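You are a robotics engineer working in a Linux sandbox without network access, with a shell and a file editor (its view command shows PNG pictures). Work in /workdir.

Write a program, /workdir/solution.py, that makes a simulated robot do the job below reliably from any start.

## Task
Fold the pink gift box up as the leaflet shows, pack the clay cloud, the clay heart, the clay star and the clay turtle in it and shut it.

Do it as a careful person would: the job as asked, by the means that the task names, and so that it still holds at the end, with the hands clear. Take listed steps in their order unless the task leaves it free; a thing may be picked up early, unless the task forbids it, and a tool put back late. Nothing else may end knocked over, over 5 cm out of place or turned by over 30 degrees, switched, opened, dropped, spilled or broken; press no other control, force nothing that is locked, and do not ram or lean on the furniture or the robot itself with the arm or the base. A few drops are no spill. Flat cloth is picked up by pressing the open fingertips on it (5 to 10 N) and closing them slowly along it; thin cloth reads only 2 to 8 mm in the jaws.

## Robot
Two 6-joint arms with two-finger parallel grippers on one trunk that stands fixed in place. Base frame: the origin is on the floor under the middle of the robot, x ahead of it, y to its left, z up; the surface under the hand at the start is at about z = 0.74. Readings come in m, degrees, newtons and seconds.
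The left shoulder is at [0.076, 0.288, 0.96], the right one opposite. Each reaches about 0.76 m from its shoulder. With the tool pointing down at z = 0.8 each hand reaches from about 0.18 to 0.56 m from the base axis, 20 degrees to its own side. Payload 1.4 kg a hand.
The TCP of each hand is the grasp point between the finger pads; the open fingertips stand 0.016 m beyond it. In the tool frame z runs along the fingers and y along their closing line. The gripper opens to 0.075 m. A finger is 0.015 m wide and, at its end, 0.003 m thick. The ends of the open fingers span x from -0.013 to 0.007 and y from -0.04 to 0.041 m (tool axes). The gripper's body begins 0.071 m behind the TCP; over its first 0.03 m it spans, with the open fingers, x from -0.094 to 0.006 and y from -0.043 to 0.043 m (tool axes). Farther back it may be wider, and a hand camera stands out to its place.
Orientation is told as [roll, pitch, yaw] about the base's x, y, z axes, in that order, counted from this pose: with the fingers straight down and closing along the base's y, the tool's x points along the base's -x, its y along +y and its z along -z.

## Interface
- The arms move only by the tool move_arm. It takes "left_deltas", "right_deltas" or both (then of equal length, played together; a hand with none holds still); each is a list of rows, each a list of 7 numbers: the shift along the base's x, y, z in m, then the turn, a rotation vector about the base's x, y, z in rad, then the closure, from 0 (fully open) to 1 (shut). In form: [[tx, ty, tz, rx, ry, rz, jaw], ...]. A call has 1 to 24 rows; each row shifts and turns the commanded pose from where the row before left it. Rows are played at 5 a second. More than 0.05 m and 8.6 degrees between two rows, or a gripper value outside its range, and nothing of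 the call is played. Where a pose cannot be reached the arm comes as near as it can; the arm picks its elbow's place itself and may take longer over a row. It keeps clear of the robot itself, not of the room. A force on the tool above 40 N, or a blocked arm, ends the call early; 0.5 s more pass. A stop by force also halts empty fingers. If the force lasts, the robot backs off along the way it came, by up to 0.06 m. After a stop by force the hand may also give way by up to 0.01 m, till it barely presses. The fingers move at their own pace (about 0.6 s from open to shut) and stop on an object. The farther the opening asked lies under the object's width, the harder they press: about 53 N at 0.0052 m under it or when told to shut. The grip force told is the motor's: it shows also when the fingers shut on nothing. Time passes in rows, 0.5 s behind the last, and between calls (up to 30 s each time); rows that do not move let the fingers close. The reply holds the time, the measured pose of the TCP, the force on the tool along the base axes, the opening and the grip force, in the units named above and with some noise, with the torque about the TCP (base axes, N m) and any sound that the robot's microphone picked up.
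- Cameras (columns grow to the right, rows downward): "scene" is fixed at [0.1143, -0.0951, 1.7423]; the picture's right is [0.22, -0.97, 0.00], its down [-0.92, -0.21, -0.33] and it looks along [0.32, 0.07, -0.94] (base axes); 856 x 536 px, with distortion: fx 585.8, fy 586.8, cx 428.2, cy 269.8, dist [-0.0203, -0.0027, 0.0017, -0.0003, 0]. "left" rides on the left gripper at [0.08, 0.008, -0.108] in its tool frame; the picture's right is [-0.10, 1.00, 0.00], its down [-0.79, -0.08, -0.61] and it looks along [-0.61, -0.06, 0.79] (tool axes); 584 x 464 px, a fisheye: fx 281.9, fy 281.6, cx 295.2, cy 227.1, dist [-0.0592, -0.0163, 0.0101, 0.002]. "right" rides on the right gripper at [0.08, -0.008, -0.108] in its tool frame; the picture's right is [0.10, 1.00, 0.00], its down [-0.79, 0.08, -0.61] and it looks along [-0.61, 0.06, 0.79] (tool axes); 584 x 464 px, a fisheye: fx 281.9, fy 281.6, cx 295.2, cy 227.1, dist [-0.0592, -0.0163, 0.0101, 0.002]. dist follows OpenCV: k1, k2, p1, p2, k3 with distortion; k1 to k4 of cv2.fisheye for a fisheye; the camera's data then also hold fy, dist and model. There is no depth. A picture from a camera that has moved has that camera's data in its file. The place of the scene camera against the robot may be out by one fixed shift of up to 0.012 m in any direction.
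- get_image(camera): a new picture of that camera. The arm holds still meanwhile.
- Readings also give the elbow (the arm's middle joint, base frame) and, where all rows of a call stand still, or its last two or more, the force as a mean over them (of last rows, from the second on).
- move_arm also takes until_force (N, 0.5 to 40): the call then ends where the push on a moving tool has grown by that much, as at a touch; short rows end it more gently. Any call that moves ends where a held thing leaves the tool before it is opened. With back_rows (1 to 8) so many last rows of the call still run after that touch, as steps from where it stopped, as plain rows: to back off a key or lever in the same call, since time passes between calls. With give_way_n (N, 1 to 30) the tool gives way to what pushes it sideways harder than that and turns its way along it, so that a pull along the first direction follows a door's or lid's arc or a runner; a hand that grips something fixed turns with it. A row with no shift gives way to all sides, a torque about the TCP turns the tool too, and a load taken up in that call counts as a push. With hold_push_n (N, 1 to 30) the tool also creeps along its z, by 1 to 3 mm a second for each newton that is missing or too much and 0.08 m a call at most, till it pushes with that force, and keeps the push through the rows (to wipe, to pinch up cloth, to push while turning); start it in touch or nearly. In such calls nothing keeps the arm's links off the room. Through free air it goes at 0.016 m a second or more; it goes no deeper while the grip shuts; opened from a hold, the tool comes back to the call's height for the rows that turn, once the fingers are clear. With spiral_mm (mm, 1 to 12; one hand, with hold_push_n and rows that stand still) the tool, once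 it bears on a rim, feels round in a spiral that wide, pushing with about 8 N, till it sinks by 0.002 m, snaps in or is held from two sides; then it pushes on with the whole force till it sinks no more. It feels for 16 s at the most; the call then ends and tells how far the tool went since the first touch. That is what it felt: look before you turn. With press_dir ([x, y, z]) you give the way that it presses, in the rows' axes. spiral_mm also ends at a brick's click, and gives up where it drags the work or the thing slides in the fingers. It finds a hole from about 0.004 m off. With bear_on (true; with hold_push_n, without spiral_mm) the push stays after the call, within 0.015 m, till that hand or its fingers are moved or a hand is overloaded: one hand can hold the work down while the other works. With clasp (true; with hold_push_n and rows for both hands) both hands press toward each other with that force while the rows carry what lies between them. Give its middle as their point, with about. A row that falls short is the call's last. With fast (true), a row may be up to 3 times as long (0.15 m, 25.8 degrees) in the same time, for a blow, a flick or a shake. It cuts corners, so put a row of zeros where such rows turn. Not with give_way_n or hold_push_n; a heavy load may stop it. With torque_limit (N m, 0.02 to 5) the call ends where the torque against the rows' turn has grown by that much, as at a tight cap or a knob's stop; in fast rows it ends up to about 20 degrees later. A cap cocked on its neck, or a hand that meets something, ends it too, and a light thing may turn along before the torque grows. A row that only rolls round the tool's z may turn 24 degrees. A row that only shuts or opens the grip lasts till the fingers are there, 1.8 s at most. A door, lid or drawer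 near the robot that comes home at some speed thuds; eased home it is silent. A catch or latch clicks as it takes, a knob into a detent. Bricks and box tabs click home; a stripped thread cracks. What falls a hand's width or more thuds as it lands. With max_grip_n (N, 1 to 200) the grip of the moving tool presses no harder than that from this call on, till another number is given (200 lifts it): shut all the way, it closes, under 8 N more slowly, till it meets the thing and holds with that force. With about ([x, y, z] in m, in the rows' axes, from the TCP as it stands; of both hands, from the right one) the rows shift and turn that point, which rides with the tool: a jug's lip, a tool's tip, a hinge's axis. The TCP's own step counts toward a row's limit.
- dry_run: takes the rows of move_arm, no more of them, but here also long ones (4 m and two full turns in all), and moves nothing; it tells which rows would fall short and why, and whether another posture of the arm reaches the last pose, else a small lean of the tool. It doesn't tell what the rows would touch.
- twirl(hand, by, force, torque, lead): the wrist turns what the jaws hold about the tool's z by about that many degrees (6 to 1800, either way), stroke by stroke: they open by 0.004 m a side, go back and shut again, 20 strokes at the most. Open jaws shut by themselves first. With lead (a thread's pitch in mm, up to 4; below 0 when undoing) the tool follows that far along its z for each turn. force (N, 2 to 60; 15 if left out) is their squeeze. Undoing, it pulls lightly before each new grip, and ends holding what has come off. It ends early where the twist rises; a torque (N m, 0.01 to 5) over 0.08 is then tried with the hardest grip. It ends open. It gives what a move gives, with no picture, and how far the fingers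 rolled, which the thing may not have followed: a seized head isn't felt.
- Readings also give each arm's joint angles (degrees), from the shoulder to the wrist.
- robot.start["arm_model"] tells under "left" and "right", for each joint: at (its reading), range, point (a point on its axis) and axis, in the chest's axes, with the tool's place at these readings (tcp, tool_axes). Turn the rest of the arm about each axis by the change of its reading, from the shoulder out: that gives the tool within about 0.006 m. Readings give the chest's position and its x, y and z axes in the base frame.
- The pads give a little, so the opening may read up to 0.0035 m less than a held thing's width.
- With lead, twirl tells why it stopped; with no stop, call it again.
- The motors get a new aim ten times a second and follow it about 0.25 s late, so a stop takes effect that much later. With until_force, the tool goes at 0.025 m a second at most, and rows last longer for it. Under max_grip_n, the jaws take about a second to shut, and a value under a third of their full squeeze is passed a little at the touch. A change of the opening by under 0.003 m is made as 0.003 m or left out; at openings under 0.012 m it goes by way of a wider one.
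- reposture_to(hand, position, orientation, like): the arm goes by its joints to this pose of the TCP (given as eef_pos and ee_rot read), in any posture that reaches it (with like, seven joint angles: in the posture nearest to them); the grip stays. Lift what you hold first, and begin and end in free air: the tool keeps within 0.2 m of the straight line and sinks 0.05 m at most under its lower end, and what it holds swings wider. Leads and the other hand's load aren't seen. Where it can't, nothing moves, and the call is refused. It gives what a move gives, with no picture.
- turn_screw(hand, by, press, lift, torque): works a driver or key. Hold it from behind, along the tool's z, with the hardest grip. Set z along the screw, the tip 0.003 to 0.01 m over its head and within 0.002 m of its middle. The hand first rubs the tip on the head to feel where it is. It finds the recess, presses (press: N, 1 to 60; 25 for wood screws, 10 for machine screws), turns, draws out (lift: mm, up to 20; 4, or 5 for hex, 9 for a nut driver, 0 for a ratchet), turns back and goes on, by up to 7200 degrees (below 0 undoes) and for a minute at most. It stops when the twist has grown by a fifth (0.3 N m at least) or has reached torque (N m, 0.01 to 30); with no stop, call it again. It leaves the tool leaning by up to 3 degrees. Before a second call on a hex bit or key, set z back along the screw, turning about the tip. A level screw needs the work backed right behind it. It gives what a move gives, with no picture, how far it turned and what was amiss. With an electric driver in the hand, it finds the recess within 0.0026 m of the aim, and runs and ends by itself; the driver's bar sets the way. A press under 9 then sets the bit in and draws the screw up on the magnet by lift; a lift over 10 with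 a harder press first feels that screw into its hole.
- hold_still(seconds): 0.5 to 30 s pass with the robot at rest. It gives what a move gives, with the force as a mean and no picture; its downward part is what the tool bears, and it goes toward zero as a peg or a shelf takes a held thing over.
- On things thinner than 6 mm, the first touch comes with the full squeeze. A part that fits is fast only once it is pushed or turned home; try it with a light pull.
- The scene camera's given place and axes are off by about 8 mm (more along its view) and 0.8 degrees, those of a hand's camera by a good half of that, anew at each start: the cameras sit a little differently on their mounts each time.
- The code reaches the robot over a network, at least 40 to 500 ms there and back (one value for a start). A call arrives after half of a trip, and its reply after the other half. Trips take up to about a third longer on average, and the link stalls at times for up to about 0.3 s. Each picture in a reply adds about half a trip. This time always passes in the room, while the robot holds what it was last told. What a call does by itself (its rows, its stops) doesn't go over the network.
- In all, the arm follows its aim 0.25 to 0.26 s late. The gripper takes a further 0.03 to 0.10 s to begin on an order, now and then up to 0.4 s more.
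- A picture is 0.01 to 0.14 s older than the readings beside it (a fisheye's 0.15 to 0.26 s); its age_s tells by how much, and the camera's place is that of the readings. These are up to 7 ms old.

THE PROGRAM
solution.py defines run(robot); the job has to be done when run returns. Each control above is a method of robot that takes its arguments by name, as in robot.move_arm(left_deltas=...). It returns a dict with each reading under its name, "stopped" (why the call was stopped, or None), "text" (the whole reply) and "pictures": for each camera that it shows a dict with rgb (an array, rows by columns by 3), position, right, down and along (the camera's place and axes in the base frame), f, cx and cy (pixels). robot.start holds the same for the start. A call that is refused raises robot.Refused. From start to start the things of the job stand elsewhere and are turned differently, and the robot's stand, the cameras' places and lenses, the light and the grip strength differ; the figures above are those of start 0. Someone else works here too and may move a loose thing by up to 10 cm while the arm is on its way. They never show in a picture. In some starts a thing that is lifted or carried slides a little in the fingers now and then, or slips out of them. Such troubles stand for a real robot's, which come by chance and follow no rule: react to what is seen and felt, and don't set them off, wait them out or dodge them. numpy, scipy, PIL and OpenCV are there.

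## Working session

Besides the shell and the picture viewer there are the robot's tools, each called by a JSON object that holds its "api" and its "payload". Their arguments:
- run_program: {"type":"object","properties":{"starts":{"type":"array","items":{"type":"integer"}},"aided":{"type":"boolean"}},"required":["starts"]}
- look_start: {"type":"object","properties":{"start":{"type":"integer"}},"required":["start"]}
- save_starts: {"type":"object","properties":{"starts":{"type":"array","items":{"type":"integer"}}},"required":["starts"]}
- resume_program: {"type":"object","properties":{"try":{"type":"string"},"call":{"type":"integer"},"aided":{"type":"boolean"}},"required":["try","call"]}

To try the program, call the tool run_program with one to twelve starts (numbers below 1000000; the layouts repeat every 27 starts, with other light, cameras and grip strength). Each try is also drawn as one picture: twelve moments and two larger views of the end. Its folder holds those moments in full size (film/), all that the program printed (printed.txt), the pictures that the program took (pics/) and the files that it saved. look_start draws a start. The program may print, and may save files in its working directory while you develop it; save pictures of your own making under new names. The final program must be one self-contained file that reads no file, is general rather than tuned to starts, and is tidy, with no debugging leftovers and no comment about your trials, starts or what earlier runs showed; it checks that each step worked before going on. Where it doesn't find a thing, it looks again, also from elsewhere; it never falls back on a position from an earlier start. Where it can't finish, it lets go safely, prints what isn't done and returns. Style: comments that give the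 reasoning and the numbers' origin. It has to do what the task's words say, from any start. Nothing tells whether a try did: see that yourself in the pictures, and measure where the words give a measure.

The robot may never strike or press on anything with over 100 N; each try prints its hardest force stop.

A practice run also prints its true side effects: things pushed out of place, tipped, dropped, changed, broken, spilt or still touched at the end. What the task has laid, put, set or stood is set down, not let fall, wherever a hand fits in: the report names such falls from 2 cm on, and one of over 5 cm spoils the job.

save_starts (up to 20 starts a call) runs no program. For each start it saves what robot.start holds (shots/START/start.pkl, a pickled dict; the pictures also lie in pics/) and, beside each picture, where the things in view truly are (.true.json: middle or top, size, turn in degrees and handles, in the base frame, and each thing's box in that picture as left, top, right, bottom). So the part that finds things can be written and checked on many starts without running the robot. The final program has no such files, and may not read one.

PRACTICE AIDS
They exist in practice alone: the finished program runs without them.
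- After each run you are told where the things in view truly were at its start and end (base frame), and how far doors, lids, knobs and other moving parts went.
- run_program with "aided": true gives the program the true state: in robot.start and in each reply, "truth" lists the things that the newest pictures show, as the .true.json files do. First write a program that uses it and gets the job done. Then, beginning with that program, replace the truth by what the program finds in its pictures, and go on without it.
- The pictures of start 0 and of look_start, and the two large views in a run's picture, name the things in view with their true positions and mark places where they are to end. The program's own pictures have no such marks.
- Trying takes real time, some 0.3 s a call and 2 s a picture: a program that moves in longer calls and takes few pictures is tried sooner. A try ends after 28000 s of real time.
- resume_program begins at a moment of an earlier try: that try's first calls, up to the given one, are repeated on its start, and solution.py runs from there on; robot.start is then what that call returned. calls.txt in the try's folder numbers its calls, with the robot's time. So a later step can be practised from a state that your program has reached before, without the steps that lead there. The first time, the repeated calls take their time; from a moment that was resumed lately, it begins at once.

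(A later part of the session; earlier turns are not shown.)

{"api": "run_program", "payload": {"starts": [6,7,10,12,15,17,18,21,24,25,8,14], "aided": true}}

```text
start 6: the program ran to its end; ended at 1463 s after 788 calls; force stops 1, the hardest at 40 N; side effects: none; picture: runs/065_start6/film.png
truly, at the start (base frame, m): pink gift box middle [0.41, -0.146, 0.741], turned -101.0 degrees; clay cloud middle [0.503, 0.07, 0.749], turned -137.0 degrees; pink gift box inside top [0.412, -0.147, 0.743], turned -101.0 degrees; clay heart middle [0.493, 0.162, 0.749], turned 46.0 degrees; clay star middle [0.595, -0.347, 0.749], turned 174.0 degrees; clay turtle middle [0.474, -0.352, 0.749], turned -176.0 degrees; pink gift box right front ear middle [0.285, -0.225, 0.741], turned to -0.0 degrees (shut 90.0, open 0.0); pink gift box right side middle [0.39, -0.246, 0.741], turned to -0.0 degrees (shut 90.0, open 0.0); pink gift box left front ear middle [0.325, -0.025, 0.741], turned to -0.0 degrees (shut 90.0, open 0.0); pink gift box front wall middle [0.305, -0.125, 0.741], turned to -0.0 degrees (shut 90.0, open 0.0); pink gift box wall top middle [0.277, -0.119, 0.741], turned to -0.0 degrees (shut 90.0, open 0.0); pink gift box inner wall middle [0.249, -0.114, 0.741], turned to 0.0 degrees (shut 90.0, open 0.0); pink gift box left side middle [0.431, -0.046, 0.741], turned to -0.0 degrees (shut 90.0, open 0.0); pink gift box right back ear middle [0.495, -0.267, 0.741], turned to 0.0 degrees (shut 90.0, open 0.0); pink gift box back wall middle [0.516, -0.168, 0.741], turned to -0.0 degrees (shut 90.0, open 0.0); pink gift box left back ear middle [0.535, -0.068, 0.741], turned to 0.0 degrees (shut 90.0, open 0.0)
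truly, at the end (base frame, m): pink gift box middle [0.416, -0.045, 0.741], turned -1.0 degrees; clay cloud middle [0.393, -0.015, 0.752], turned 163.0 degrees; pink gift box inside top [0.416, -0.043, 0.743], turned -1.0 degrees; clay heart middle [0.437, -0.012, 0.752], turned -63.0 degrees; clay star middle [0.578, 0.354, 0.749], turned -64.0 degrees; clay turtle middle [0.376, -0.067, 0.75], turned 14.0 degrees; pink gift box lid flap middle [0.421, 0.207, 0.866], turned to 72.6 degrees (shut 90.0, open 0.0); pink gift box left lid wing middle [0.349, 0.141, 0.825], turned to 92.1 degrees (shut 90.0, open 0.0); pink gift box lid middle [0.42, 0.146, 0.807], turned to -0.8 degrees (shut 90.0, open 0.0); pink gift box wall top middle [0.414, -0.124, 0.793], turned to 85.6 degrees (shut 90.0, open 0.0); pink gift box front wall middle [0.414, -0.127, 0.767], turned to 89.5 degrees (shut 90.0, open 0.0); pink gift box right lid wing middle [0.491, 0.137, 0.825], turned to 92.7 degrees (shut 90.0, open 0.0); pink gift box inner wall middle [0.414, -0.12, 0.768], turned to 93.6 degrees (shut 90.0, open 0.0); pink gift box left side middle [0.339, -0.043, 0.767], turned to 90.2 degrees (shut 90.0, open 0.0); pink gift box left back ear middle [0.37, 0.034, 0.767], turned to 89.2 degrees (shut 90.0, open 0.0); pink gift box back wall middle [0.418, 0.058, 0.755], turned to 31.2 degrees (shut 90.0, open 0.0)
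truly, parts that move: pink gift box right front ear turns from 90 (shut) to 0 (open) degrees: -0 at the start, -25.1 to 142.2 on the way, 89.6 at the end; pink gift box right side turns from 90 (shut) to 0 (open) degrees: -0 at the start, -0.2 to 147.2 on the way, 89 at the end; pink gift box left front ear turns from 90 (shut) to 0 (open) degrees: -0 at the start, -38.4 to 142.7 on the way, 89.6 at the end; pink gift box front wall turns from 90 (shut) to 0 (open) degrees: -0 at the start, -0.3 to 90.6 on the way, 89.5 at the end; pink gift box wall top turns from 90 (shut) to 0 (open) degrees: -0 at the start, -0.4 to 98 on the way, 85.6 at the end; pink gift box inner wall turns from 90 (shut) to 0 (open) degrees: 0 at the start, 0 to 107.8 on the way, 93.6 at the end; pink gift box left side turns from 90 (shut) to 0 (open) degrees: -0 at the start, -0 to 149.1 on the way, 90.2 at the end; pink gift box right back ear turns from 90 (shut) to 0 (open) degrees: 0 at the start, -25.4 to 149.7 on the way, 88.2 at the end
Trouble in putting the star aside: stopped in row 7 (right hand): the held thing left the tool; the commanded pose is now the meas
Trouble in raising the front: the right hand has no hold of the card
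Trouble in packing the turtle: stopped in row 6 (left hand): the held thing left the tool; the commanded pose is now the measured 
Trouble in packing the star: stopped in row 3 (left hand): the held thing left the tool; the commanded pose is now the measured on
Trouble in packing the star: stopped in row 1 (left hand): the held thing left the tool; the commanded pose is now the measured on
Trouble in packing the star: the star is not in the left hand
Trouble in packing the star: the star is not in the left hand
DEV STOP before packing the star

start 7: the program ran to its end; ended at 1098 s after 488 calls; force stops 0; side effects: none; picture: runs/065_start7/film.png
truly, at the start (base frame, m): pink gift box middle [0.335, -0.003, 0.741], turned -127.0 degrees; clay cloud middle [0.517, 0.167, 0.749], turned -125.0 degrees; pink gift box inside top [0.336, -0.004, 0.743], turned -127.0 degrees; clay heart middle [0.41, 0.205, 0.749], turned -56.0 degrees; clay star middle [0.319, -0.287, 0.749], turned -116.0 degrees; clay turtle middle [0.531, -0.312, 0.749], turned -20.0 degrees; pink gift box left front ear middle [0.309, 0.143, 0.741], turned to -0.0 degrees (shut 90.0, open 0.0); pink gift box front wall middle [0.248, 0.061, 0.741], turned to -0.0 degrees (shut 90.0, open 0.0); pink gift box right lid wing middle [0.45, -0.203, 0.741], turned to 0.0 degrees (shut 90.0, open 0.0); pink gift box wall top middle [0.225, 0.078, 0.741], turned to -0.0 degrees (shut 90.0, open 0.0); pink gift box left side middle [0.396, 0.079, 0.741], turned to -0.0 degrees (shut 90.0, open 0.0); pink gift box inner wall middle [0.202, 0.095, 0.741], turned to 0.0 degrees (shut 90.0, open 0.0); pink gift box right back ear middle [0.359, -0.149, 0.741], turned to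 0.0 degrees (shut 90.0, open 0.0); pink gift box lid middle [0.502, -0.128, 0.741], turned to 0.0 degrees (shut 90.0, open 0.0); pink gift box right front ear middle [0.187, -0.021, 0.741], turned to -0.0 degrees (shut 90.0, open 0.0); pink gift box back wall middle [0.421, -0.067, 0.741], turned to -0.0 degrees (shut 90.0, open 0.0)
truly, at the end (base frame, m): pink gift box middle [0.407, -0.1, 0.741], turned 172.0 degrees; clay cloud middle [0.393, 0.409, 0.749], turned -5.0 degrees; pink gift box inside top [0.407, -0.102, 0.743], turned 172.0 degrees; clay turtle middle [0.468, 0.413, 0.749], turned 142.0 degrees; pink gift box right lid wing middle [0.285, -0.296, 0.751], turned to 1.2 degrees (shut 90.0, open 0.0); pink gift box lid middle [0.376, -0.307, 0.75], turned to -1.5 degrees (shut 90.0, open 0.0); pink gift box lid flap middle [0.362, -0.403, 0.756], turned to -0.0 degrees (shut 90.0, open 0.0); pink gift box right back ear middle [0.343, -0.17, 0.772], turned to 88.6 degrees (shut 90.0, open 0.0); pink gift box back wall middle [0.391, -0.206, 0.744], turned to 4.8 degrees (shut 90.0, open 0.0); pink gift box left lid wing middle [0.467, -0.323, 0.751], turned to 0.7 degrees (shut 90.0, open 0.0); pink gift box left back ear middle [0.446, -0.186, 0.77], turned to 88.1 degrees (shut 90.0, open 0.0); pink gift box right side middle [0.327, -0.088, 0.767], turned to 79.5 degrees (shut 90.0, open 0.0); pink gift box left side middle [0.485, -0.112, 0.767], turned to 84.1 degrees (shut 90.0, open 0.0); pink gift box inner wall middle [0.429, 0.045, 0.794], turned to -0.0 degrees (shut 90.0, open 0.0); pink gift box right front ear middle [0.367, -0.011, 0.772], turned to 83.2 degrees (shut 90.0, open 0.0); pink gift box wall top middle [0.425, 0.023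, 0.776], turned to 0.2 degrees (shut 90.0, open 0.0)
truly, parts that move: pink gift box left front ear turns from 90 (shut) to 0 (open) degrees: -0 at the start, -25.1 to 141.3 on the way, 83.1 at the end; pink gift box front wall turns from 90 (shut) to 0 (open) degrees: -0 at the start, -0.1 to 77.4 on the way, 38.9 at the end; pink gift box right lid wing turns from 90 (shut) to 0 (open) degrees: 0 at the start, 0 to 4.8 on the way, 1.2 at the end; pink gift box wall top turns from 90 (shut) to 0 (open) degrees: -0 at the start, -0 to 0.3 on the way, 0.2 at the end; pink gift box left side turns from 90 (shut) to 0 (open) degrees: -0 at the start, -0 to 147.1 on the way, 84.1 at the end; pink gift box inner wall turns from 90 (shut) to 0 (open) degrees: 0 at the start, 0 to 0 on the way, -0 at the end; pink gift box right back ear turns from 90 (shut) to 0 (open) degrees: 0 at the start, -9.4 to 150.3 on the way, 88.6 at the end; pink gift box lid turns from 90 (shut) to 0 (open) degrees: 0 at the start, -2.1 to 6.6 on the way, -1.5 at the end
Trouble in rolling the front over: the card does not look as it should
Trouble in rolling the front over: the card does not look as it should
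Trouble in rolling the front over: the card does not look as it should
Trouble in rolling the front over: the card does not look as it should
Trouble in rolling the front over: the card does not look as it should
Trouble in rolling the front over: the card does not look as it should
Trouble in rolling the front over: the card does not look as it should
DEV STOP before rolling the front over

start 10: the program ran to its end; ended at 1593 s after 781 calls; force stops 0; side effects: none; picture: runs/065_start10/film.png
truly, at the start (base frame, m): pink gift box middle [0.394, -0.111, 0.741], turned -95.0 degrees; clay cloud middle [0.327, 0.147, 0.749], turned 72.0 degrees; pink gift box inside top [0.396, -0.111, 0.743], turned -95.0 degrees; clay heart middle [0.469, 0.308, 0.749], turned 124.0 degrees; clay star middle [0.545, -0.301, 0.749], turned -6.0 degrees; clay turtle middle [0.653, -0.307, 0.749], turned 171.0 degrees; pink gift box left front ear middle [0.297, 0.001, 0.741], turned to -0.0 degrees (shut 90.0, open 0.0); pink gift box left side middle [0.404, -0.009, 0.741], turned to -0.0 degrees (shut 90.0, open 0.0); pink gift box wall top middle [0.259, -0.098, 0.741], turned to -0.0 degrees (shut 90.0, open 0.0); pink gift box inner wall middle [0.23, -0.095, 0.741], turned to 0.0 degrees (shut 90.0, open 0.0); pink gift box front wall middle [0.287, -0.1, 0.741], turned to -0.0 degrees (shut 90.0, open 0.0); pink gift box left back ear middle [0.51, -0.019, 0.741], turned to 0.0 degrees (shut 90.0, open 0.0); pink gift box right front ear middle [0.278, -0.202, 0.741], turned to -0.0 degrees (shut 90.0, open 0.0); pink gift box back wall middle [0.501, -0.121, 0.741], turned to -0.0 degrees (shut 90.0, open 0.0); pink gift box right side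 middle [0.385, -0.212, 0.741], turned to -0.0 degrees (shut 90.0, open 0.0); pink gift box right back ear middle [0.491, -0.222, 0.741], turned to 0.0 degrees (shut 90.0, open 0.0)
truly, at the end (base frame, m): pink gift box middle [0.406, -0.118, 0.741], turned -18.0 degrees; pink gift box wall top middle [0.383, -0.193, 0.793], turned to 88.6 degrees (shut 90.0, open 0.0); pink gift box lid flap middle [0.385, -0.184, 0.796], turned to 92.1 degrees (shut 90.0, open 0.0); pink gift box front wall middle [0.382, -0.196, 0.767], turned to 89.4 degrees (shut 90.0, open 0.0); pink gift box inner wall middle [0.384, -0.189, 0.767], turned to 90.6 degrees (shut 90.0, open 0.0); pink gift box left lid wing middle [0.339, -0.094, 0.786], turned to 92.1 degrees (shut 90.0, open 0.0); pink gift box lid middle [0.409, -0.109, 0.805], turned to 84.0 degrees (shut 90.0, open 0.0); pink gift box left side middle [0.333, -0.095, 0.767], turned to 89.5 degrees (shut 90.0, open 0.0); pink gift box left back ear middle [0.384, -0.028, 0.767], turned to 89.4 degrees (shut 90.0, open 0.0); pink gift box back wall middle [0.431, -0.038, 0.767], turned to 86.8 degrees (shut 90.0, open 0.0)
truly, parts that move: pink gift box left front ear turns from 90 (shut) to 0 (open) degrees: -0 at the start, -14.1 to 141.7 on the way, 89.6 at the end; pink gift box left side turns from 90 (shut) to 0 (open) degrees: -0 at the start, -0 to 141.3 on the way, 89.5 at the end; pink gift box wall top turns from 90 (shut) to 0 (open) degrees: -0 at the start, -0.8 to 97.7 on the way, 88.6 at the end; pink gift box inner wall turns from 90 (shut) to 0 (open) degrees: 0 at the start, 0 to 110.3 on the way, 90.6 at the end; pink gift box front wall turns from 90 (shut) to 0 (open) degrees: -0 at the start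, -0.1 to 90.9 on the way, 89.4 at the end; pink gift box left back ear turns from 90 (shut) to 0 (open) degrees: 0 at the start, -14 to 150.7 on the way, 89.4 at the end; pink gift box right front ear turns from 90 (shut) to 0 (open) degrees: -0 at the start, -27.8 to 141.2 on the way, 89.6 at the end; pink gift box back wall turns from 90 (shut) to 0 (open) degrees: -0 at the start, -0 to 90.5 on the way, 86.8 at the end
Trouble in bending the left wing: the right hand has no hold of the card
Trouble in packing the star: stopped in row 1 (left hand): the held thing left the tool; the commanded pose is now the measured on
Trouble in shutting the lid: stopped in row 3 (left hand): the held thing left the tool; the commanded pose is now the measured on
Traceback (most recent call last):
  File "solution.py", line 2545, in run
    try: _run(robot)
         ~~~~^^^^^^^
  File "solut

start 12: the program ran to its end; ended at 1646 s after 835 calls; force stops 1, the hardest at 40 N; side effects: none; picture: runs/065_start12/film.png
truly, at the start (base frame, m): pink gift box middle [0.406, -0.143, 0.741], turned -85.0 degrees; clay cloud middle [0.368, 0.254, 0.749], turned 153.0 degrees; pink gift box inside top [0.408, -0.143, 0.743], turned -85.0 degrees; clay heart middle [0.412, 0.124, 0.749], turned 179.0 degrees; clay star middle [0.576, -0.316, 0.749], turned 61.0 degrees; clay turtle middle [0.459, -0.327, 0.749], turned 26.0 degrees; pink gift box left front ear middle [0.291, -0.05, 0.741], turned to -0.0 degrees (shut 90.0, open 0.0); pink gift box right front ear middle [0.307, -0.253, 0.741], turned to -0.0 degrees (shut 90.0, open 0.0); pink gift box left side middle [0.398, -0.041, 0.741], turned to -0.0 degrees (shut 90.0, open 0.0); pink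 gift box right side middle [0.414, -0.245, 0.741], turned to -0.0 degrees (shut 90.0, open 0.0); pink gift box front wall middle [0.299, -0.152, 0.741], turned to -0.0 degrees (shut 90.0, open 0.0); pink gift box wall top middle [0.27, -0.154, 0.741], turned to -0.0 degrees (shut 90.0, open 0.0); pink gift box inner wall middle [0.242, -0.156, 0.741], turned to 0.0 degrees (shut 90.0, open 0.0); pink gift box right back ear middle [0.521, -0.236, 0.741], turned to 0.0 degrees (shut 90.0, open 0.0); pink gift box left back ear middle [0.504, -0.033, 0.741], turned to 0.0 degrees (shut 90.0, open 0.0); pink gift box back wall middle [0.513, -0.134, 0.741], turned to -0.0 degrees (shut 90.0, open 0.0)
truly, at the end (base frame, m): pink gift box middle [0.373, 0.021, 0.741], turned -20.0 degrees; pink gift box left back ear middle [0.355, 0.111, 0.767], turned to 89.4 degrees (shut 90.0, open 0.0); pink gift box wall top middle [0.346, -0.053, 0.793], turned to 89.0 degrees (shut 90.0, open 0.0); pink gift box left lid wing middle [0.307, 0.049, 0.774], turned to 91.7 degrees (shut 90.0, open 0.0); pink gift box back wall middle [0.401, 0.099, 0.767], turned to 87.5 degrees (shut 90.0, open 0.0); pink gift box left side middle [0.301, 0.047, 0.767], turned to 89.5 degrees (shut 90.0, open 0.0); pink gift box front wall middle [0.345, -0.056, 0.767], turned to 89.4 degrees (shut 90.0, open 0.0); pink gift box inner wall middle [0.348, -0.049, 0.767], turned to 90.2 degrees (shut 90.0, open 0.0); pink gift box lid flap middle [0.349, -0.045, 0.773], turned to 87.8 degrees (shut 90.0, open 0.0); pink gift box lid middle [0.376, 0.028, 0.793], turned to 91.8 degrees (shut 90.0, open 0.0); box leaflet middle [0.636, 0.275, 0.873], turned -84.0 degrees; pink gift box right lid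 wing middle [0.441, 0.0, 0.774], turned to 92.4 degrees (shut 90.0, open 0.0); pink gift box right side middle [0.445, -0.005, 0.767], turned to 89.5 degrees (shut 90.0, open 0.0)
truly, parts that move: pink gift box left front ear turns from 90 (shut) to 0 (open) degrees: -0 at the start, -19.3 to 142.1 on the way, 89.6 at the end; pink gift box right front ear turns from 90 (shut) to 0 (open) degrees: -0 at the start, -23.4 to 141.9 on the way, 89.6 at the end; pink gift box left side turns from 90 (shut) to 0 (open) degrees: -0 at the start, -0 to 143.1 on the way, 89.5 at the end; pink gift box right side turns from 90 (shut) to 0 (open) degrees: -0 at the start, -0.4 to 146.5 on the way, 89.5 at the end; pink gift box front wall turns from 90 (shut) to 0 (open) degrees: -0 at the start, -0 to 91.9 on the way, 89.4 at the end; pink gift box wall top turns from 90 (shut) to 0 (open) degrees: -0 at the start, -1.4 to 97 on the way, 89 at the end; pink gift box inner wall turns from 90 (shut) to 0 (open) degrees: 0 at the start, -0.4 to 107.3 on the way, 90.2 at the end; pink gift box right back ear turns from 90 (shut) to 0 (open) degrees: 0 at the start, -23.7 to 151.3 on the way, 89.4 at the end
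Trouble in folding 4 ears: the card does not look as it should
Trouble in folding 4 ears: the card does not look as it should
Trouble in folding 3 ears: the card does not look as it should
Trouble in packing the star: stopped in row 1 (left hand): the held thing left the tool; the commanded pose is now the measured on
Trouble in packing the star: left hand out of reach, approached as far as the arm can
Trouble in shutting the lid: the card does not look as it should
The box is folded, packed and shut.

start 15: the program ran to its end; ended at 903 s after 361 calls; force stops 1, the hardest at 40 N; side effects: none; picture: runs/065_start15/film.png
truly, at the start (base frame, m): pink gift box middle [0.391, -0.077, 0.741], turned -80.0 degrees; clay cloud middle [0.441, 0.287, 0.749], turned 59.0 degrees; pink gift box inside top [0.393, -0.077, 0.743], turned -80.0 degrees; clay heart middle [0.538, 0.203, 0.749], turned -160.0 degrees; clay star middle [0.724, -0.168, 0.749], turned -41.0 degrees; clay turtle middle [0.531, -0.236, 0.749], turned -69.0 degrees; pink gift box right front ear middle [0.304, -0.196, 0.741], turned to -0.0 degrees (shut 90.0, open 0.0); pink gift box front wall middle [0.286, -0.096, 0.741], turned to -0.0 degrees (shut 90.0, open 0.0); pink gift box wall top middle [0.257, -0.101, 0.741], turned to -0.0 degrees (shut 90.0, open 0.0); pink gift box inner wall middle [0.229, -0.106, 0.741], turned to 0.0 degrees (shut 90.0, open 0.0); pink gift box right side middle [0.409, -0.177, 0.741], turned to -0.0 degrees (shut 90.0, open 0.0); pink gift box left front ear middle [0.268, 0.005, 0.741], turned to -0.0 degrees (shut 90.0, open 0.0); pink gift box left side middle [0.373, 0.024, 0.741], turned to -0.0 degrees (shut 90.0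, open 0.0); pink gift box right back ear middle [0.514, -0.158, 0.741], turned to 0.0 degrees (shut 90.0, open 0.0); pink gift box back wall middle [0.497, -0.058, 0.741], turned to -0.0 degrees (shut 90.0, open 0.0); pink gift box left back ear middle [0.478, 0.042, 0.741], turned to 0.0 degrees (shut 90.0, open 0.0)
truly, at the end (base frame, m): pink gift box middle [0.35, -0.07, 0.741], turned -120.0 degrees; clay cloud middle [0.441, 0.287, 0.749], turned 59.0 degrees; pink gift box inside top [0.352, -0.07, 0.743], turned -120.0 degrees; clay turtle middle [0.42, 0.406, 0.749], turned -42.0 degrees; pink gift box right side middle [0.312, -0.138, 0.767], turned to 85.8 degrees (shut 90.0, open 0.0); pink gift box right back ear middle [0.402, -0.194, 0.767], turned to -9.2 degrees (shut 90.0, open 0.0); pink gift box right front ear middle [0.216, -0.089, 0.767], turned to -9.1 degrees (shut 90.0, open 0.0); pink gift box right lid wing middle [0.489, -0.254, 0.751], turned to -0.0 degrees (shut 90.0, open 0.0); pink gift box left front ear middle [0.299, 0.057, 0.766], turned to -10.2 degrees (shut 90.0, open 0.0); pink gift box back wall middle [0.443, -0.123, 0.744], turned to 5.6 degrees (shut 90.0, open 0.0); pink gift box front wall middle [0.257, -0.016, 0.742], turned to 0.1 degrees (shut 90.0, open 0.0); pink gift box inner wall middle [0.207, 0.012, 0.742], turned to 0.0 degrees (shut 90.0, open 0.0); pink gift box lid middle [0.532, -0.173, 0.751], turned to -2.0 degrees (shut 90.0, open 0.0); pink gift box wall top middle [0.232, -0.002, 0.742], turned to 0.0 degrees (shut 90.0, open 0.0); pink gift box left side middle [0.39, 0.0, 0.767], turned to 83.1 degrees (shut 90.0, open 0.0); pink gift box left back ear middle [0.485, -0.049, 0.766], turned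 to -10.3 degrees (shut 90.0, open 0.0)
truly, parts that move: pink gift box right front ear turns from 90 (shut) to 0 (open) degrees: -0 at the start, -23.7 to -0 on the way, -9.1 at the end; pink gift box front wall turns from 90 (shut) to 0 (open) degrees: -0 at the start, -0 to 2.5 on the way, 0.1 at the end; pink gift box wall top turns from 90 (shut) to 0 (open) degrees: -0 at the start, -0 to -0 on the way, 0 at the end; pink gift box inner wall turns from 90 (shut) to 0 (open) degrees: 0 at the start, 0 to 0 on the way, 0 at the end; pink gift box right side turns from 90 (shut) to 0 (open) degrees: -0 at the start, -0.3 to 146.7 on the way, 85.8 at the end; pink gift box left front ear turns from 90 (shut) to 0 (open) degrees: -0 at the start, -24.4 to 0.6 on the way, -10.2 at the end; pink gift box left side turns from 90 (shut) to 0 (open) degrees: -0 at the start, -0 to 145 on the way, 83.1 at the end; pink gift box right back ear turns from 90 (shut) to 0 (open) degrees: 0 at the start, -23.9 to 0 on the way, -9.2 at the end
Trouble in putting the turtle aside: stopped in row 1 (left hand): the force on the tool passed its limit at 40 N (the readings ar
Trouble in folding 4 ears: the card does not look as it should
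Trouble in folding 4 ears: the card does not look as it should
Trouble in folding 4 ears: the card does not look as it should
Trouble in folding 4 ears: the right hand cannot reach that far
Trouble in folding 4 ears: the card does not look as it should
Trouble in folding 4 ears: the card does not look as it should
DEV STOP before folding 3 ears

start 17: the program ran to its end; ended at 1723 s after 745 calls; force stops 0; side effects: none; picture: runs/065_start17/film.png
truly, at the start (base frame, m): pink gift box middle [0.313, -0.11, 0.741], turned -106.0 degrees; clay cloud middle [0.481, 0.097, 0.749], turned -7.0 degrees; pink gift box inside top [0.315, -0.11, 0.743], turned -106.0 degrees; clay heart middle [0.399, 0.048, 0.749], turned -7.0 degrees; clay star middle [0.595, -0.299, 0.749], turned 74.0 degrees; clay turtle middle [0.248, -0.301, 0.749], turned -80.0 degrees; pink gift box right side middle [0.285, -0.208, 0.741], turned to -0.0 degrees (shut 90.0, open 0.0); pink gift box right back ear middle [0.388, -0.237, 0.741], turned to 0.0 degrees (shut 90.0, open 0.0); pink gift box left front ear middle [0.238, 0.018, 0.741], turned to -0.0 degrees (shut 90.0, open 0.0); pink gift box right front ear middle [0.182, -0.178, 0.741], turned to -0.0 degrees (shut 90.0, open 0.0); pink gift box left side middle [0.341, -0.012, 0.741], turned to -0.0 degrees (shut 90.0, open 0.0); pink gift box back wall middle [0.416, -0.139, 0.741], turned to -0.0 degrees (shut 90.0, open 0.0); pink gift box front wall middle [0.21, -0.08, 0.741], turned to -0.0 degrees (shut 90.0, open 0.0); pink gift box right lid wing middle [0.492, -0.257, 0.741], turned to 0.0 degrees (shut 90.0, open 0.0); pink gift box wall top middle [0.182, -0.072, 0.741], turned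 to -0.0 degrees (shut 90.0, open 0.0); pink gift box inner wall middle [0.155, -0.064, 0.741], turned to 0.0 degrees (shut 90.0, open 0.0)
truly, at the end (base frame, m): pink gift box middle [0.364, -0.002, 0.741], turned 0.0 degrees; pink gift box left back ear middle [0.316, 0.077, 0.767], turned to 89.4 degrees (shut 90.0, open 0.0); pink gift box wall top middle [0.364, -0.08, 0.793], turned to 90.1 degrees (shut 90.0, open 0.0); pink gift box back wall middle [0.364, 0.081, 0.767], turned to 87.5 degrees (shut 90.0, open 0.0); pink gift box front wall middle [0.364, -0.083, 0.767], turned to 89.4 degrees (shut 90.0, open 0.0); pink gift box inner wall middle [0.364, -0.076, 0.767], turned to 89.1 degrees (shut 90.0, open 0.0); pink gift box lid flap middle [0.364, -0.072, 0.773], turned to 87.6 degrees (shut 90.0, open 0.0); pink gift box left lid wing middle [0.293, 0.002, 0.774], turned to 92.5 degrees (shut 90.0, open 0.0); pink gift box lid middle [0.364, 0.006, 0.793], turned to 92.0 degrees (shut 90.0, open 0.0); pink gift box left side middle [0.287, -0.002, 0.767], turned to 89.5 degrees (shut 90.0, open 0.0); pink gift box right side middle [0.44, -0.002, 0.767], turned to 90.6 degrees (shut 90.0, open 0.0)
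truly, parts that move: pink gift box right side turns from 90 (shut) to 0 (open) degrees: -0 at the start, -0 to 148.4 on the way, 90.6 at the end; pink gift box right back ear turns from 90 (shut) to 0 (open) degrees: 0 at the start, -27.8 to 147.5 on the way, 89.5 at the end; pink gift box left front ear turns from 90 (shut) to 0 (open) degrees: -0 at the start, -25.8 to 141 on the way, 89.6 at the end; pink gift box right front ear turns from 90 (shut) to 0 (open) degrees: -0 at the start, -27.8 to 141.9 on the way, 89.6 at the end; pink gift box left side turns from 90 (shut) to 0 (open) degrees: -0 at the start, -0.1 to 147.5 on the way, 89.5 at the end; pink gift box back wall turns from 90 (shut) to 0 (open) degrees: -0 at the start, -1.9 to 90.5 on the way, 87.5 at the end; pink gift box front wall turns from 90 (shut) to 0 (open) degrees: -0 at the start, -0.2 to 90.7 on the way, 89.4 at the end; pink gift box right lid wing turns from 90 (shut) to 0 (open) degrees: 0 at the start, 0 to 156.3 on the way, 92.8 at the end
Trouble in raising the first side: the blank slips off the finger
Trouble in raising the first side: the right hand has no hold of the card
The box is folded, packed and shut.

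start 18: the program ran to its end; ended at 1332 s after 686 calls; force stops 0; side effects: none; picture: runs/065_start18/film.png
truly, at the start (base frame, m): pink gift box middle [0.363, -0.071, 0.741], turned -89.0 degrees; clay cloud middle [0.473, 0.233, 0.749], turned -168.0 degrees; pink gift box inside top [0.364, -0.071, 0.743], turned -89.0 degrees; clay heart middle [0.348, 0.13, 0.749], turned 173.0 degrees; clay star middle [0.62, -0.231, 0.749], turned -148.0 degrees; clay turtle middle [0.556, -0.3, 0.749], turned 151.0 degrees; pink gift box left front ear middle [0.253, 0.029, 0.741], turned to -0.0 degrees (shut 90.0, open 0.0); pink gift box left side middle [0.361, 0.031, 0.741], turned to -0.0 degrees (shut 90.0, open 0.0); pink gift box front wall middle [0.256, -0.073, 0.741], turned to -0.0 degrees (shut 90.0, open 0.0); pink gift box wall top middle [0.227, -0.073, 0.741], turned to -0.0 degrees (shut 90.0, open 0.0); pink gift box inner wall middle [0.198, -0.074, 0.741], turned to 0.0 degrees (shut 90.0, open 0.0); pink gift box left back ear middle [0.468, 0.033, 0.741], turned to 0.0 degrees (shut 90.0, open 0.0); pink gift box back wall middle [0.47, -0.069, 0.741], turned to -0.0 degrees (shut 90.0, open 0.0); pink gift box right front ear middle [0.257, -0.175, 0.741], turned to -0.0 degrees (shut 90.0, open 0.0); pink gift box right side middle [0.365, -0.173, 0.741], turned to -0.0 degrees (shut 90.0, open 0.0); pink gift box left lid wing middle [0.573, 0.025, 0.741], turned to 0.0 degrees (shut 90.0, open 0.0)
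truly, at the end (base frame, m): pink gift box wall top middle [0.417, -0.117, 0.793], turned to 88.3 degrees (shut 90.0, open 0.0); pink gift box front wall middle [0.417, -0.12, 0.767], turned to 89.4 degrees (shut 90.0, open 0.0); pink gift box lid flap middle [0.418, -0.108, 0.773], turned to 87.8 degrees (shut 90.0, open 0.0); pink gift box inner wall middle [0.418, -0.113, 0.768], turned to 90.9 degrees (shut 90.0, open 0.0); pink gift box left side middle [0.351, -0.029, 0.767], turned to 89.5 degrees (shut 90.0, open 0.0); pink gift box left lid wing middle [0.357, -0.026, 0.774], turned to 92.3 degrees (shut 90.0, open 0.0); pink gift box left back ear middle [0.389, 0.045, 0.767], turned to 89.4 degrees (shut 90.0, open 0.0); pink gift box lid middle [0.428, -0.032, 0.793], turned to 91.8 degrees (shut 90.0, open 0.0); pink gift box back wall middle [0.438, 0.043, 0.767], turned to 87.5 degrees (shut 90.0, open 0.0); pink gift box right side middle [0.503, -0.048, 0.767], turned to 89.5 degrees (shut 90.0, open 0.0)
truly, parts that move: pink gift box left front ear turns from 90 (shut) to 0 (open) degrees: -0 at the start, -12.6 to 140.6 on the way, 89.6 at the end; pink gift box left side turns from 90 (shut) to 0 (open) degrees: -0 at the start, -0 to 140.7 on the way, 89.5 at the end; pink gift box front wall turns from 90 (shut) to 0 (open) degrees: -0 at the start, -1.5 to 92.3 on the way, 89.4 at the end; pink gift box wall top turns from 90 (shut) to 0 (open) degrees: -0 at the start, -0.7 to 98.7 on the way, 88.3 at the end; pink gift box inner wall turns from 90 (shut) to 0 (open) degrees: 0 at the start, 0 to 107.1 on the way, 90.9 at the end; pink gift box left back ear turns from 90 (shut) to 0 (open) degrees: 0 at the start, -12.6 to 151.1 on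 the way, 89.4 at the end; pink gift box back wall turns from 90 (shut) to 0 (open) degrees: -0 at the start, -0 to 90.5 on the way, 87.5 at the end; pink gift box right front ear turns from 90 (shut) to 0 (open) degrees: -0 at the start, -25.9 to 141.4 on the way, 89.6 at the end
Trouble in putting the star aside: the star is not in the right hand
Trouble in packing the cloud: left hand out of reach, approached as far as the arm can
The box is folded, packed and shut.

start 21: the program ran to its end; ended at 1423 s after 738 calls; force stops 1, the hardest at 40 N; side effects: charm turtle was dropped, not set down; clay turtle was let fall 13 cm into its place; picture: runs/065_start21/film.png
truly, at the start (base frame, m): pink gift box middle [0.367, -0.116, 0.741], turned -82.0 degrees; clay cloud middle [0.311, 0.134, 0.749], turned 121.0 degrees; pink gift box inside top [0.369, -0.116, 0.743], turned -82.0 degrees; clay heart middle [0.462, 0.165, 0.749], turned -142.0 degrees; clay star middle [0.402, -0.269, 0.749], turned -61.0 degrees; clay turtle middle [0.553, -0.316, 0.749], turned 120.0 degrees; pink gift box left front ear middle [0.247, -0.029, 0.741], turned to -0.0 degrees (shut 90.0, open 0.0); pink gift box left side middle [0.353, -0.015, 0.741], turned to -0.0 degrees (shut 90.0, open 0.0); pink gift box front wall middle [0.261, -0.13, 0.741], turned to -0.0 degrees (shut 90.0, open 0.0); pink gift box wall top middle [0.232, -0.134, 0.741], turned to -0.0 degrees (shut 90.0, open 0.0); pink gift box inner wall middle [0.204, -0.138, 0.741], turned to 0.0 degrees (shut 90.0, open 0.0); pink gift box right front ear middle [0.274, -0.231, 0.741], turned to -0.0 degrees (shut 90.0, open 0.0); pink gift box left back ear middle [0.459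, 0.0, 0.741], turned to 0.0 degrees (shut 90.0, open 0.0); pink gift box right side middle [0.381, -0.217, 0.741], turned to -0.0 degrees (shut 90.0, open 0.0); pink gift box back wall middle [0.473, -0.101, 0.741], turned to -0.0 degrees (shut 90.0, open 0.0); pink gift box right back ear middle [0.487, -0.202, 0.741], turned to 0.0 degrees (shut 90.0, open 0.0)
truly, at the end (base frame, m): pink gift box middle [0.401, -0.044, 0.741], turned 4.0 degrees; clay cloud middle [0.25, 0.346, 0.749], turned -89.0 degrees; pink gift box inside top [0.401, -0.042, 0.743], turned 4.0 degrees; clay heart middle [0.323, 0.388, 0.749], turned -54.0 degrees; clay star middle [0.409, 0.391, 0.749], turned 155.0 degrees; clay turtle middle [0.292, 0.253, 0.747], turned 63.0 degrees; pink gift box lid flap middle [0.382, 0.207, 0.866], turned to 74.2 degrees (shut 90.0, open 0.0); pink gift box left lid wing middle [0.316, 0.134, 0.825], turned to 92.8 degrees (shut 90.0, open 0.0); pink gift box lid middle [0.387, 0.147, 0.807], turned to -0.6 degrees (shut 90.0, open 0.0); pink gift box wall top middle [0.407, -0.122, 0.793], turned to 89.0 degrees (shut 90.0, open 0.0); pink gift box front wall middle [0.408, -0.126, 0.767], turned to 89.4 degrees (shut 90.0, open 0.0); pink gift box inner wall middle [0.407, -0.119, 0.767], turned to 90.2 degrees (shut 90.0, open 0.0); pink gift box right lid wing middle [0.458, 0.145, 0.825], turned to 92.8 degrees (shut 90.0, open 0.0); pink gift box left side middle [0.325, -0.05, 0.767], turned to 89.6 degrees (shut 90.0, open 0.0); pink gift box left back ear middle [0.347, 0.031, 0.767], turned to 88.0 degrees (shut 90.0, open 0.0); pink gift box back wall middle [0.393, 0.059, 0.755], turned to 31.1 degrees (shut 90.0, open 0.0)
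truly, parts that move: pink gift box left front ear turns from 90 (shut) to 0 (open) degrees: -0 at the start, -17.2 to 142.9 on the way, 89.6 at the end; pink gift box left side turns from 90 (shut) to 0 (open) degrees: -0 at the start, -0 to 142.4 on the way, 89.6 at the end; pink gift box front wall turns from 90 (shut) to 0 (open) degrees: -0 at the start, -8.5 to 90.9 on the way, 89.4 at the end; pink gift box wall top turns from 90 (shut) to 0 (open) degrees: -0 at the start, -3.1 to 97.3 on the way, 89 at the end; pink gift box inner wall turns from 90 (shut) to 0 (open) degrees: 0 at the start, -2.6 to 111.3 on the way, 90.2 at the end; pink gift box right front ear turns from 90 (shut) to 0 (open) degrees: -0 at the start, -27.4 to 142.4 on the way, 89.6 at the end; pink gift box left back ear turns from 90 (shut) to 0 (open) degrees: 0 at the start, -17.2 to 149.1 on the way, 88 at the end; pink gift box right side turns from 90 (shut) to 0 (open) degrees: -0 at the start, -0 to 148 on the way, 89.2 at the end
Trouble in raising the first side: the blank slips off the finger
Trouble in raising the first side: the left hand has no hold of the card
Trouble in raising the first side: no way to reach it
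Trouble in raising the first side: stopped in row 6 (left hand): the force on the tool passed its limit at 40 N (the readings are 
Trouble in raising the front: the right hand has no hold of the card
Trouble in raising the front: the right hand has no hold of the card
Trouble in packing the turtle: stopped in row 8 (left hand): the held thing left the tool; the commanded pose is now the measured 
DEV STOP before packing the turtle

start 24: the program ran to its end; ended at 1764 s after 774 calls; force stops 0; side effects: none; picture: runs/065_start24/film.png
truly, at the start (base frame, m): pink gift box middle [0.448, -0.052, 0.741], turned -128.0 degrees; clay cloud middle [0.507, 0.192, 0.749], turned 179.0 degrees; pink gift box inside top [0.449, -0.053, 0.743], turned -128.0 degrees; clay heart middle [0.35, 0.168, 0.749], turned -179.0 degrees; clay star middle [0.32, -0.261, 0.749], turned -156.0 degrees; clay turtle middle [0.631, -0.358, 0.749], turned -152.0 degrees; pink gift box right side middle [0.385, -0.132, 0.741], turned to -0.0 degrees (shut 90.0, open 0.0); pink gift box inner wall middle [0.318, 0.05, 0.741], turned to 0.0 degrees (shut 90.0, open 0.0); pink gift box right back ear middle [0.469, -0.198, 0.741], turned to 0.0 degrees (shut 90.0, open 0.0); pink gift box right front ear middle [0.301, -0.066, 0.741], turned to -0.0 degrees (shut 90.0, open 0.0); pink gift box wall top middle [0.341, 0.032, 0.741], turned to -0.0 degrees (shut 90.0, open 0.0); pink gift box front wall middle [0.364, 0.014, 0.741], turned to -0.0 degrees (shut 90.0, open 0.0); pink gift box left front ear middle [0.426, 0.095, 0.741], turned to -0.0 degrees (shut 90.0, open 0.0); pink gift box back wall middle [0.532, -0.118, 0.741], turned to -0.0 degrees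 (shut 90.0, open 0.0); pink gift box right lid wing middle [0.559, -0.255, 0.741], turned to 0.0 degrees (shut 90.0, open 0.0); pink gift box left side middle [0.511, 0.029, 0.741], turned to -0.0 degrees (shut 90.0, open 0.0)
truly, at the end (base frame, m): pink gift box middle [0.429, -0.036, 0.741], turned -1.0 degrees; clay cloud middle [0.403, -0.061, 0.752], turned -137.0 degrees; pink gift box inside top [0.429, -0.034, 0.743], turned -1.0 degrees; clay heart middle [0.461, -0.014, 0.752], turned -25.0 degrees; clay star middle [0.525, 0.375, 0.749], turned -171.0 degrees; clay turtle middle [0.407, -0.01, 0.752], turned -1.0 degrees; pink gift box lid flap middle [0.433, 0.213, 0.87], turned to 74.3 degrees (shut 90.0, open 0.0); pink gift box left lid wing middle [0.361, 0.148, 0.828], turned to 92.8 degrees (shut 90.0, open 0.0); pink gift box lid middle [0.432, 0.154, 0.809], turned to -0.6 degrees (shut 90.0, open 0.0); pink gift box wall top middle [0.428, -0.114, 0.793], turned to 87.6 degrees (shut 90.0, open 0.0); pink gift box right lid wing middle [0.503, 0.145, 0.828], turned to 92.8 degrees (shut 90.0, open 0.0); pink gift box front wall middle [0.427, -0.118, 0.767], turned to 89.4 degrees (shut 90.0, open 0.0); pink gift box inner wall middle [0.428, -0.11, 0.768], turned to 91.6 degrees (shut 90.0, open 0.0); pink gift box left back ear middle [0.382, 0.043, 0.767], turned to 89.8 degrees (shut 90.0, open 0.0); pink gift box left side middle [0.352, -0.034, 0.767], turned to 89.8 degrees (shut 90.0, open 0.0); pink gift box back wall middle [0.431, 0.068, 0.755], turned to 32.5 degrees (shut 90.0, open 0.0)
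truly, parts that move: pink gift box right side turns from 90 (shut) to 0 (open) degrees: -0 at the start, -0 to 144.3 on the way, 90.9 at the end; pink gift box inner wall turns from 90 (shut) to 0 (open) degrees: 0 at the start, 0 to 110.1 on the way, 91.6 at the end; pink gift box right back ear turns from 90 (shut) to 0 (open) degrees: 0 at the start, -22.3 to 150.6 on the way, 88.9 at the end; pink gift box right front ear turns from 90 (shut) to 0 (open) degrees: -0 at the start, -22.4 to 141.6 on the way, 89.6 at the end; pink gift box wall top turns from 90 (shut) to 0 (open) degrees: -0 at the start, -0 to 96.9 on the way, 87.6 at the end; pink gift box front wall turns from 90 (shut) to 0 (open) degrees: -0 at the start, -0.1 to 90.9 on the way, 89.4 at the end; pink gift box left front ear turns from 90 (shut) to 0 (open) degrees: -0 at the start, -28.1 to 141.4 on the way, 89.6 at the end; pink gift box back wall turns from 90 (shut) to 0 (open) degrees: -0 at the start, -0 to 79.2 on the way, 32.5 at the end
Trouble in rolling the front over: right hand out of reach, approached as far as the arm can
Trouble in rolling the front over: right hand out of reach, approached as far as the arm can
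Trouble in packing the heart: left hand out of reach, approached as far as the arm can
Trouble in packing the star: the star is not in the left hand
Trouble in packing the star: stopped in row 1 (left hand): the held thing left the tool; the commanded pose is now the measured on
Trouble in packing the star: stopped in row 1 (left hand): the held thing left the tool; the commanded pose is now the measured on
Trouble in packing the star: stopped in row 3 (left hand): the held thing left the tool; the commanded pose is now the measured on
DEV STOP before packing the star

start 25: the program ran to its end; ended at 1650 s after 711 calls; force stops 1, the hardest at 40 N; side effects: none; picture: runs/065_start25/film.png
truly, at the start (base frame, m): pink gift box middle [0.336, -0.076, 0.741], turned -82.0 degrees; clay cloud middle [0.329, 0.125, 0.749], turned 164.0 degrees; pink gift box inside top [0.337, -0.075, 0.743], turned -82.0 degrees; clay heart middle [0.497, 0.18, 0.749], turned 4.0 degrees; clay star middle [0.621, -0.261, 0.749], turned 87.0 degrees; clay turtle middle [0.431, -0.302, 0.749], turned -138.0 degrees; pink gift box right side middle [0.35, -0.177, 0.741], turned to -0.0 degrees (shut 90.0, open 0.0); pink gift box right front ear middle [0.244, -0.192, 0.741], turned to -0.0 degrees (shut 90.0, open 0.0); pink gift box right back ear middle [0.456, -0.162, 0.741], turned to 0.0 degrees (shut 90.0, open 0.0); pink gift box left side middle [0.322, 0.025, 0.741], turned to -0.0 degrees (shut 90.0, open 0.0); pink gift box front wall middle [0.23, -0.091, 0.741], turned to -0.0 degrees (shut 90.0, open 0.0); pink gift box left back ear middle [0.427, 0.04, 0.741], turned to 0.0 degrees (shut 90.0, open 0.0); pink gift box back wall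 middle [0.442, -0.061, 0.741], turned to -0.0 degrees (shut 90.0, open 0.0); pink gift box wall top middle [0.201, -0.095, 0.741], turned to -0.0 degrees (shut 90.0, open 0.0); pink gift box left front ear middle [0.215, 0.01, 0.741], turned to -0.0 degrees (shut 90.0, open 0.0); pink gift box inner wall middle [0.173, -0.099, 0.741], turned to 0.0 degrees (shut 90.0, open 0.0)
truly, at the end (base frame, m): pink gift box middle [0.414, 0.071, 0.741], turned 6.0 degrees; clay star middle [0.393, 0.044, 0.752], turned 136.0 degrees; pink gift box back wall middle [0.405, 0.154, 0.767], turned to 87.2 degrees (shut 90.0, open 0.0); pink gift box left lid wing middle [0.343, 0.066, 0.78], turned to 92.5 degrees (shut 90.0, open 0.0); pink gift box lid middle [0.414, 0.079, 0.799], turned to 88.0 degrees (shut 90.0, open 0.0); pink gift box left side middle [0.338, 0.063, 0.767], turned to 90.1 degrees (shut 90.0, open 0.0); pink gift box right side middle [0.49, 0.08, 0.767], turned to 90.1 degrees (shut 90.0, open 0.0); pink gift box lid flap middle [0.422, 0.002, 0.784], turned to 90.5 degrees (shut 90.0, open 0.0); pink gift box wall top middle [0.423, -0.007, 0.792], turned to 90.6 degrees (shut 90.0, open 0.0); pink gift box inner wall middle [0.423, -0.003, 0.767], turned to 88.6 degrees (shut 90.0, open 0.0); pink gift box front wall middle [0.423, -0.01, 0.767], turned to 89.4 degrees (shut 90.0, open 0.0); box leaflet middle [0.667, 0.321, 0.873], turned -92.0 degrees
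truly, parts that move: pink gift box right side turns from 90 (shut) to 0 (open) degrees: -0 at the start, -0.4 to 151.2 on the way, 90.1 at the end; pink gift box right front ear turns from 90 (shut) to 0 (open) degrees: -0 at the start, -37.6 to 141 on the way, 89.6 at the end; pink gift box right back ear turns from 90 (shut) to 0 (open) degrees: 0 at the start, -38 to 151.6 on the way, 89.4 at the end; pink gift box left side turns from 90 (shut) to 0 (open) degrees: -0 at the start, -0 to 147.8 on the way, 90.1 at the end; pink gift box front wall turns from 90 (shut) to 0 (open) degrees: -0 at the start, -0 to 90.6 on the way, 89.4 at the end; pink gift box left back ear turns from 90 (shut) to 0 (open) degrees: 0 at the start, -27.1 to 151.3 on the way, 89.4 at the end; pink gift box back wall turns from 90 (shut) to 0 (open) degrees: -0 at the start, -1.4 to 90.5 on the way, 87.2 at the end; pink gift box wall top turns from 90 (shut) to 0 (open) degrees: -0 at the start, -0.9 to 97.9 on the way, 90.6 at the end
Trouble in raising the first side: stopped in row 10 (left hand): the force on the tool passed its limit at 40 N (the readings are
The box is folded, packed and shut.

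start 8: the program ran to its end; ended at 1266 s after 674 calls; force stops 1, the hardest at 40 N; side effects: none; picture: runs/065_start8/film.png
truly, at the start (base frame, m): pink gift box middle [0.397, 0.055, 0.741], turned -116.0 degrees; clay cloud middle [0.445, 0.261, 0.749], turned -111.0 degrees; pink gift box inside top [0.399, 0.054, 0.743], turned -116.0 degrees; clay heart middle [0.334, 0.28, 0.749], turned -35.0 degrees; clay star middle [0.606, -0.211, 0.749], turned 177.0 degrees; clay turtle middle [0.757, -0.126, 0.749], turned 41.0 degrees; pink gift box left front ear middle [0.344, 0.193, 0.741], turned to -0.0 degrees (shut 90.0, open 0.0); pink gift box wall top middle [0.274, 0.113, 0.741], turned to -0.0 degrees (shut 90.0, open 0.0); pink gift box front wall middle [0.3, 0.101, 0.741], turned to -0.0 degrees (shut 90.0, open 0.0); pink gift box inner wall middle [0.248, 0.126, 0.741], turned to 0.0 degrees (shut 90.0, open 0.0); pink gift box left side middle [0.441, 0.147, 0.741], turned to -0.0 degrees (shut 90.0, open 0.0); pink gift box right front ear middle [0.256, 0.009, 0.741], turned to -0.0 degrees (shut 90.0, open 0.0); pink gift box left back ear middle [0.537, 0.101, 0.741], turned to 0.0 degrees (shut 90.0, open 0.0); pink gift box right side middle [0.353, -0.037, 0.741], turned to -0.0 degrees (shut 90.0, open 0.0); pink gift box back wall middle [0.494, 0.008, 0.741], turned to -0.0 degrees (shut 90.0, open 0.0); pink gift box right back ear middle [0.449, -0.083, 0.741], turned to 0.0 degrees (shut 90.0, open 0.0)
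truly, at the end (base frame, m): pink gift box left back ear middle [0.417, 0.182, 0.767], turned to 89.4 degrees (shut 90.0, open 0.0); pink gift box left lid wing middle [0.382, 0.113, 0.773], turned to 92.3 degrees (shut 90.0, open 0.0); pink gift box left side middle [0.376, 0.11, 0.767], turned to 89.5 degrees (shut 90.0, open 0.0); pink gift box back wall middle [0.466, 0.178, 0.767], turned to 87.5 degrees (shut 90.0, open 0.0); pink gift box lid middle [0.452, 0.104, 0.792], turned to 92.6 degrees (shut 90.0, open 0.0); pink gift box wall top middle [0.437, 0.019, 0.792], turned to 91.3 degrees (shut 90.0, open 0.0); pink gift box lid flap middle [0.439, 0.027, 0.771], turned to 87.1 degrees (shut 90.0, open 0.0); pink gift box inner wall middle [0.438, 0.023, 0.767], turned to 87.9 degrees (shut 90.0, open 0.0); pink gift box front wall middle [0.437, 0.016, 0.767], turned to 89.4 degrees (shut 90.0, open 0.0); pink gift box right side middle [0.526, 0.083, 0.767], turned to 90.1 degrees (shut 90.0, open 0.0)
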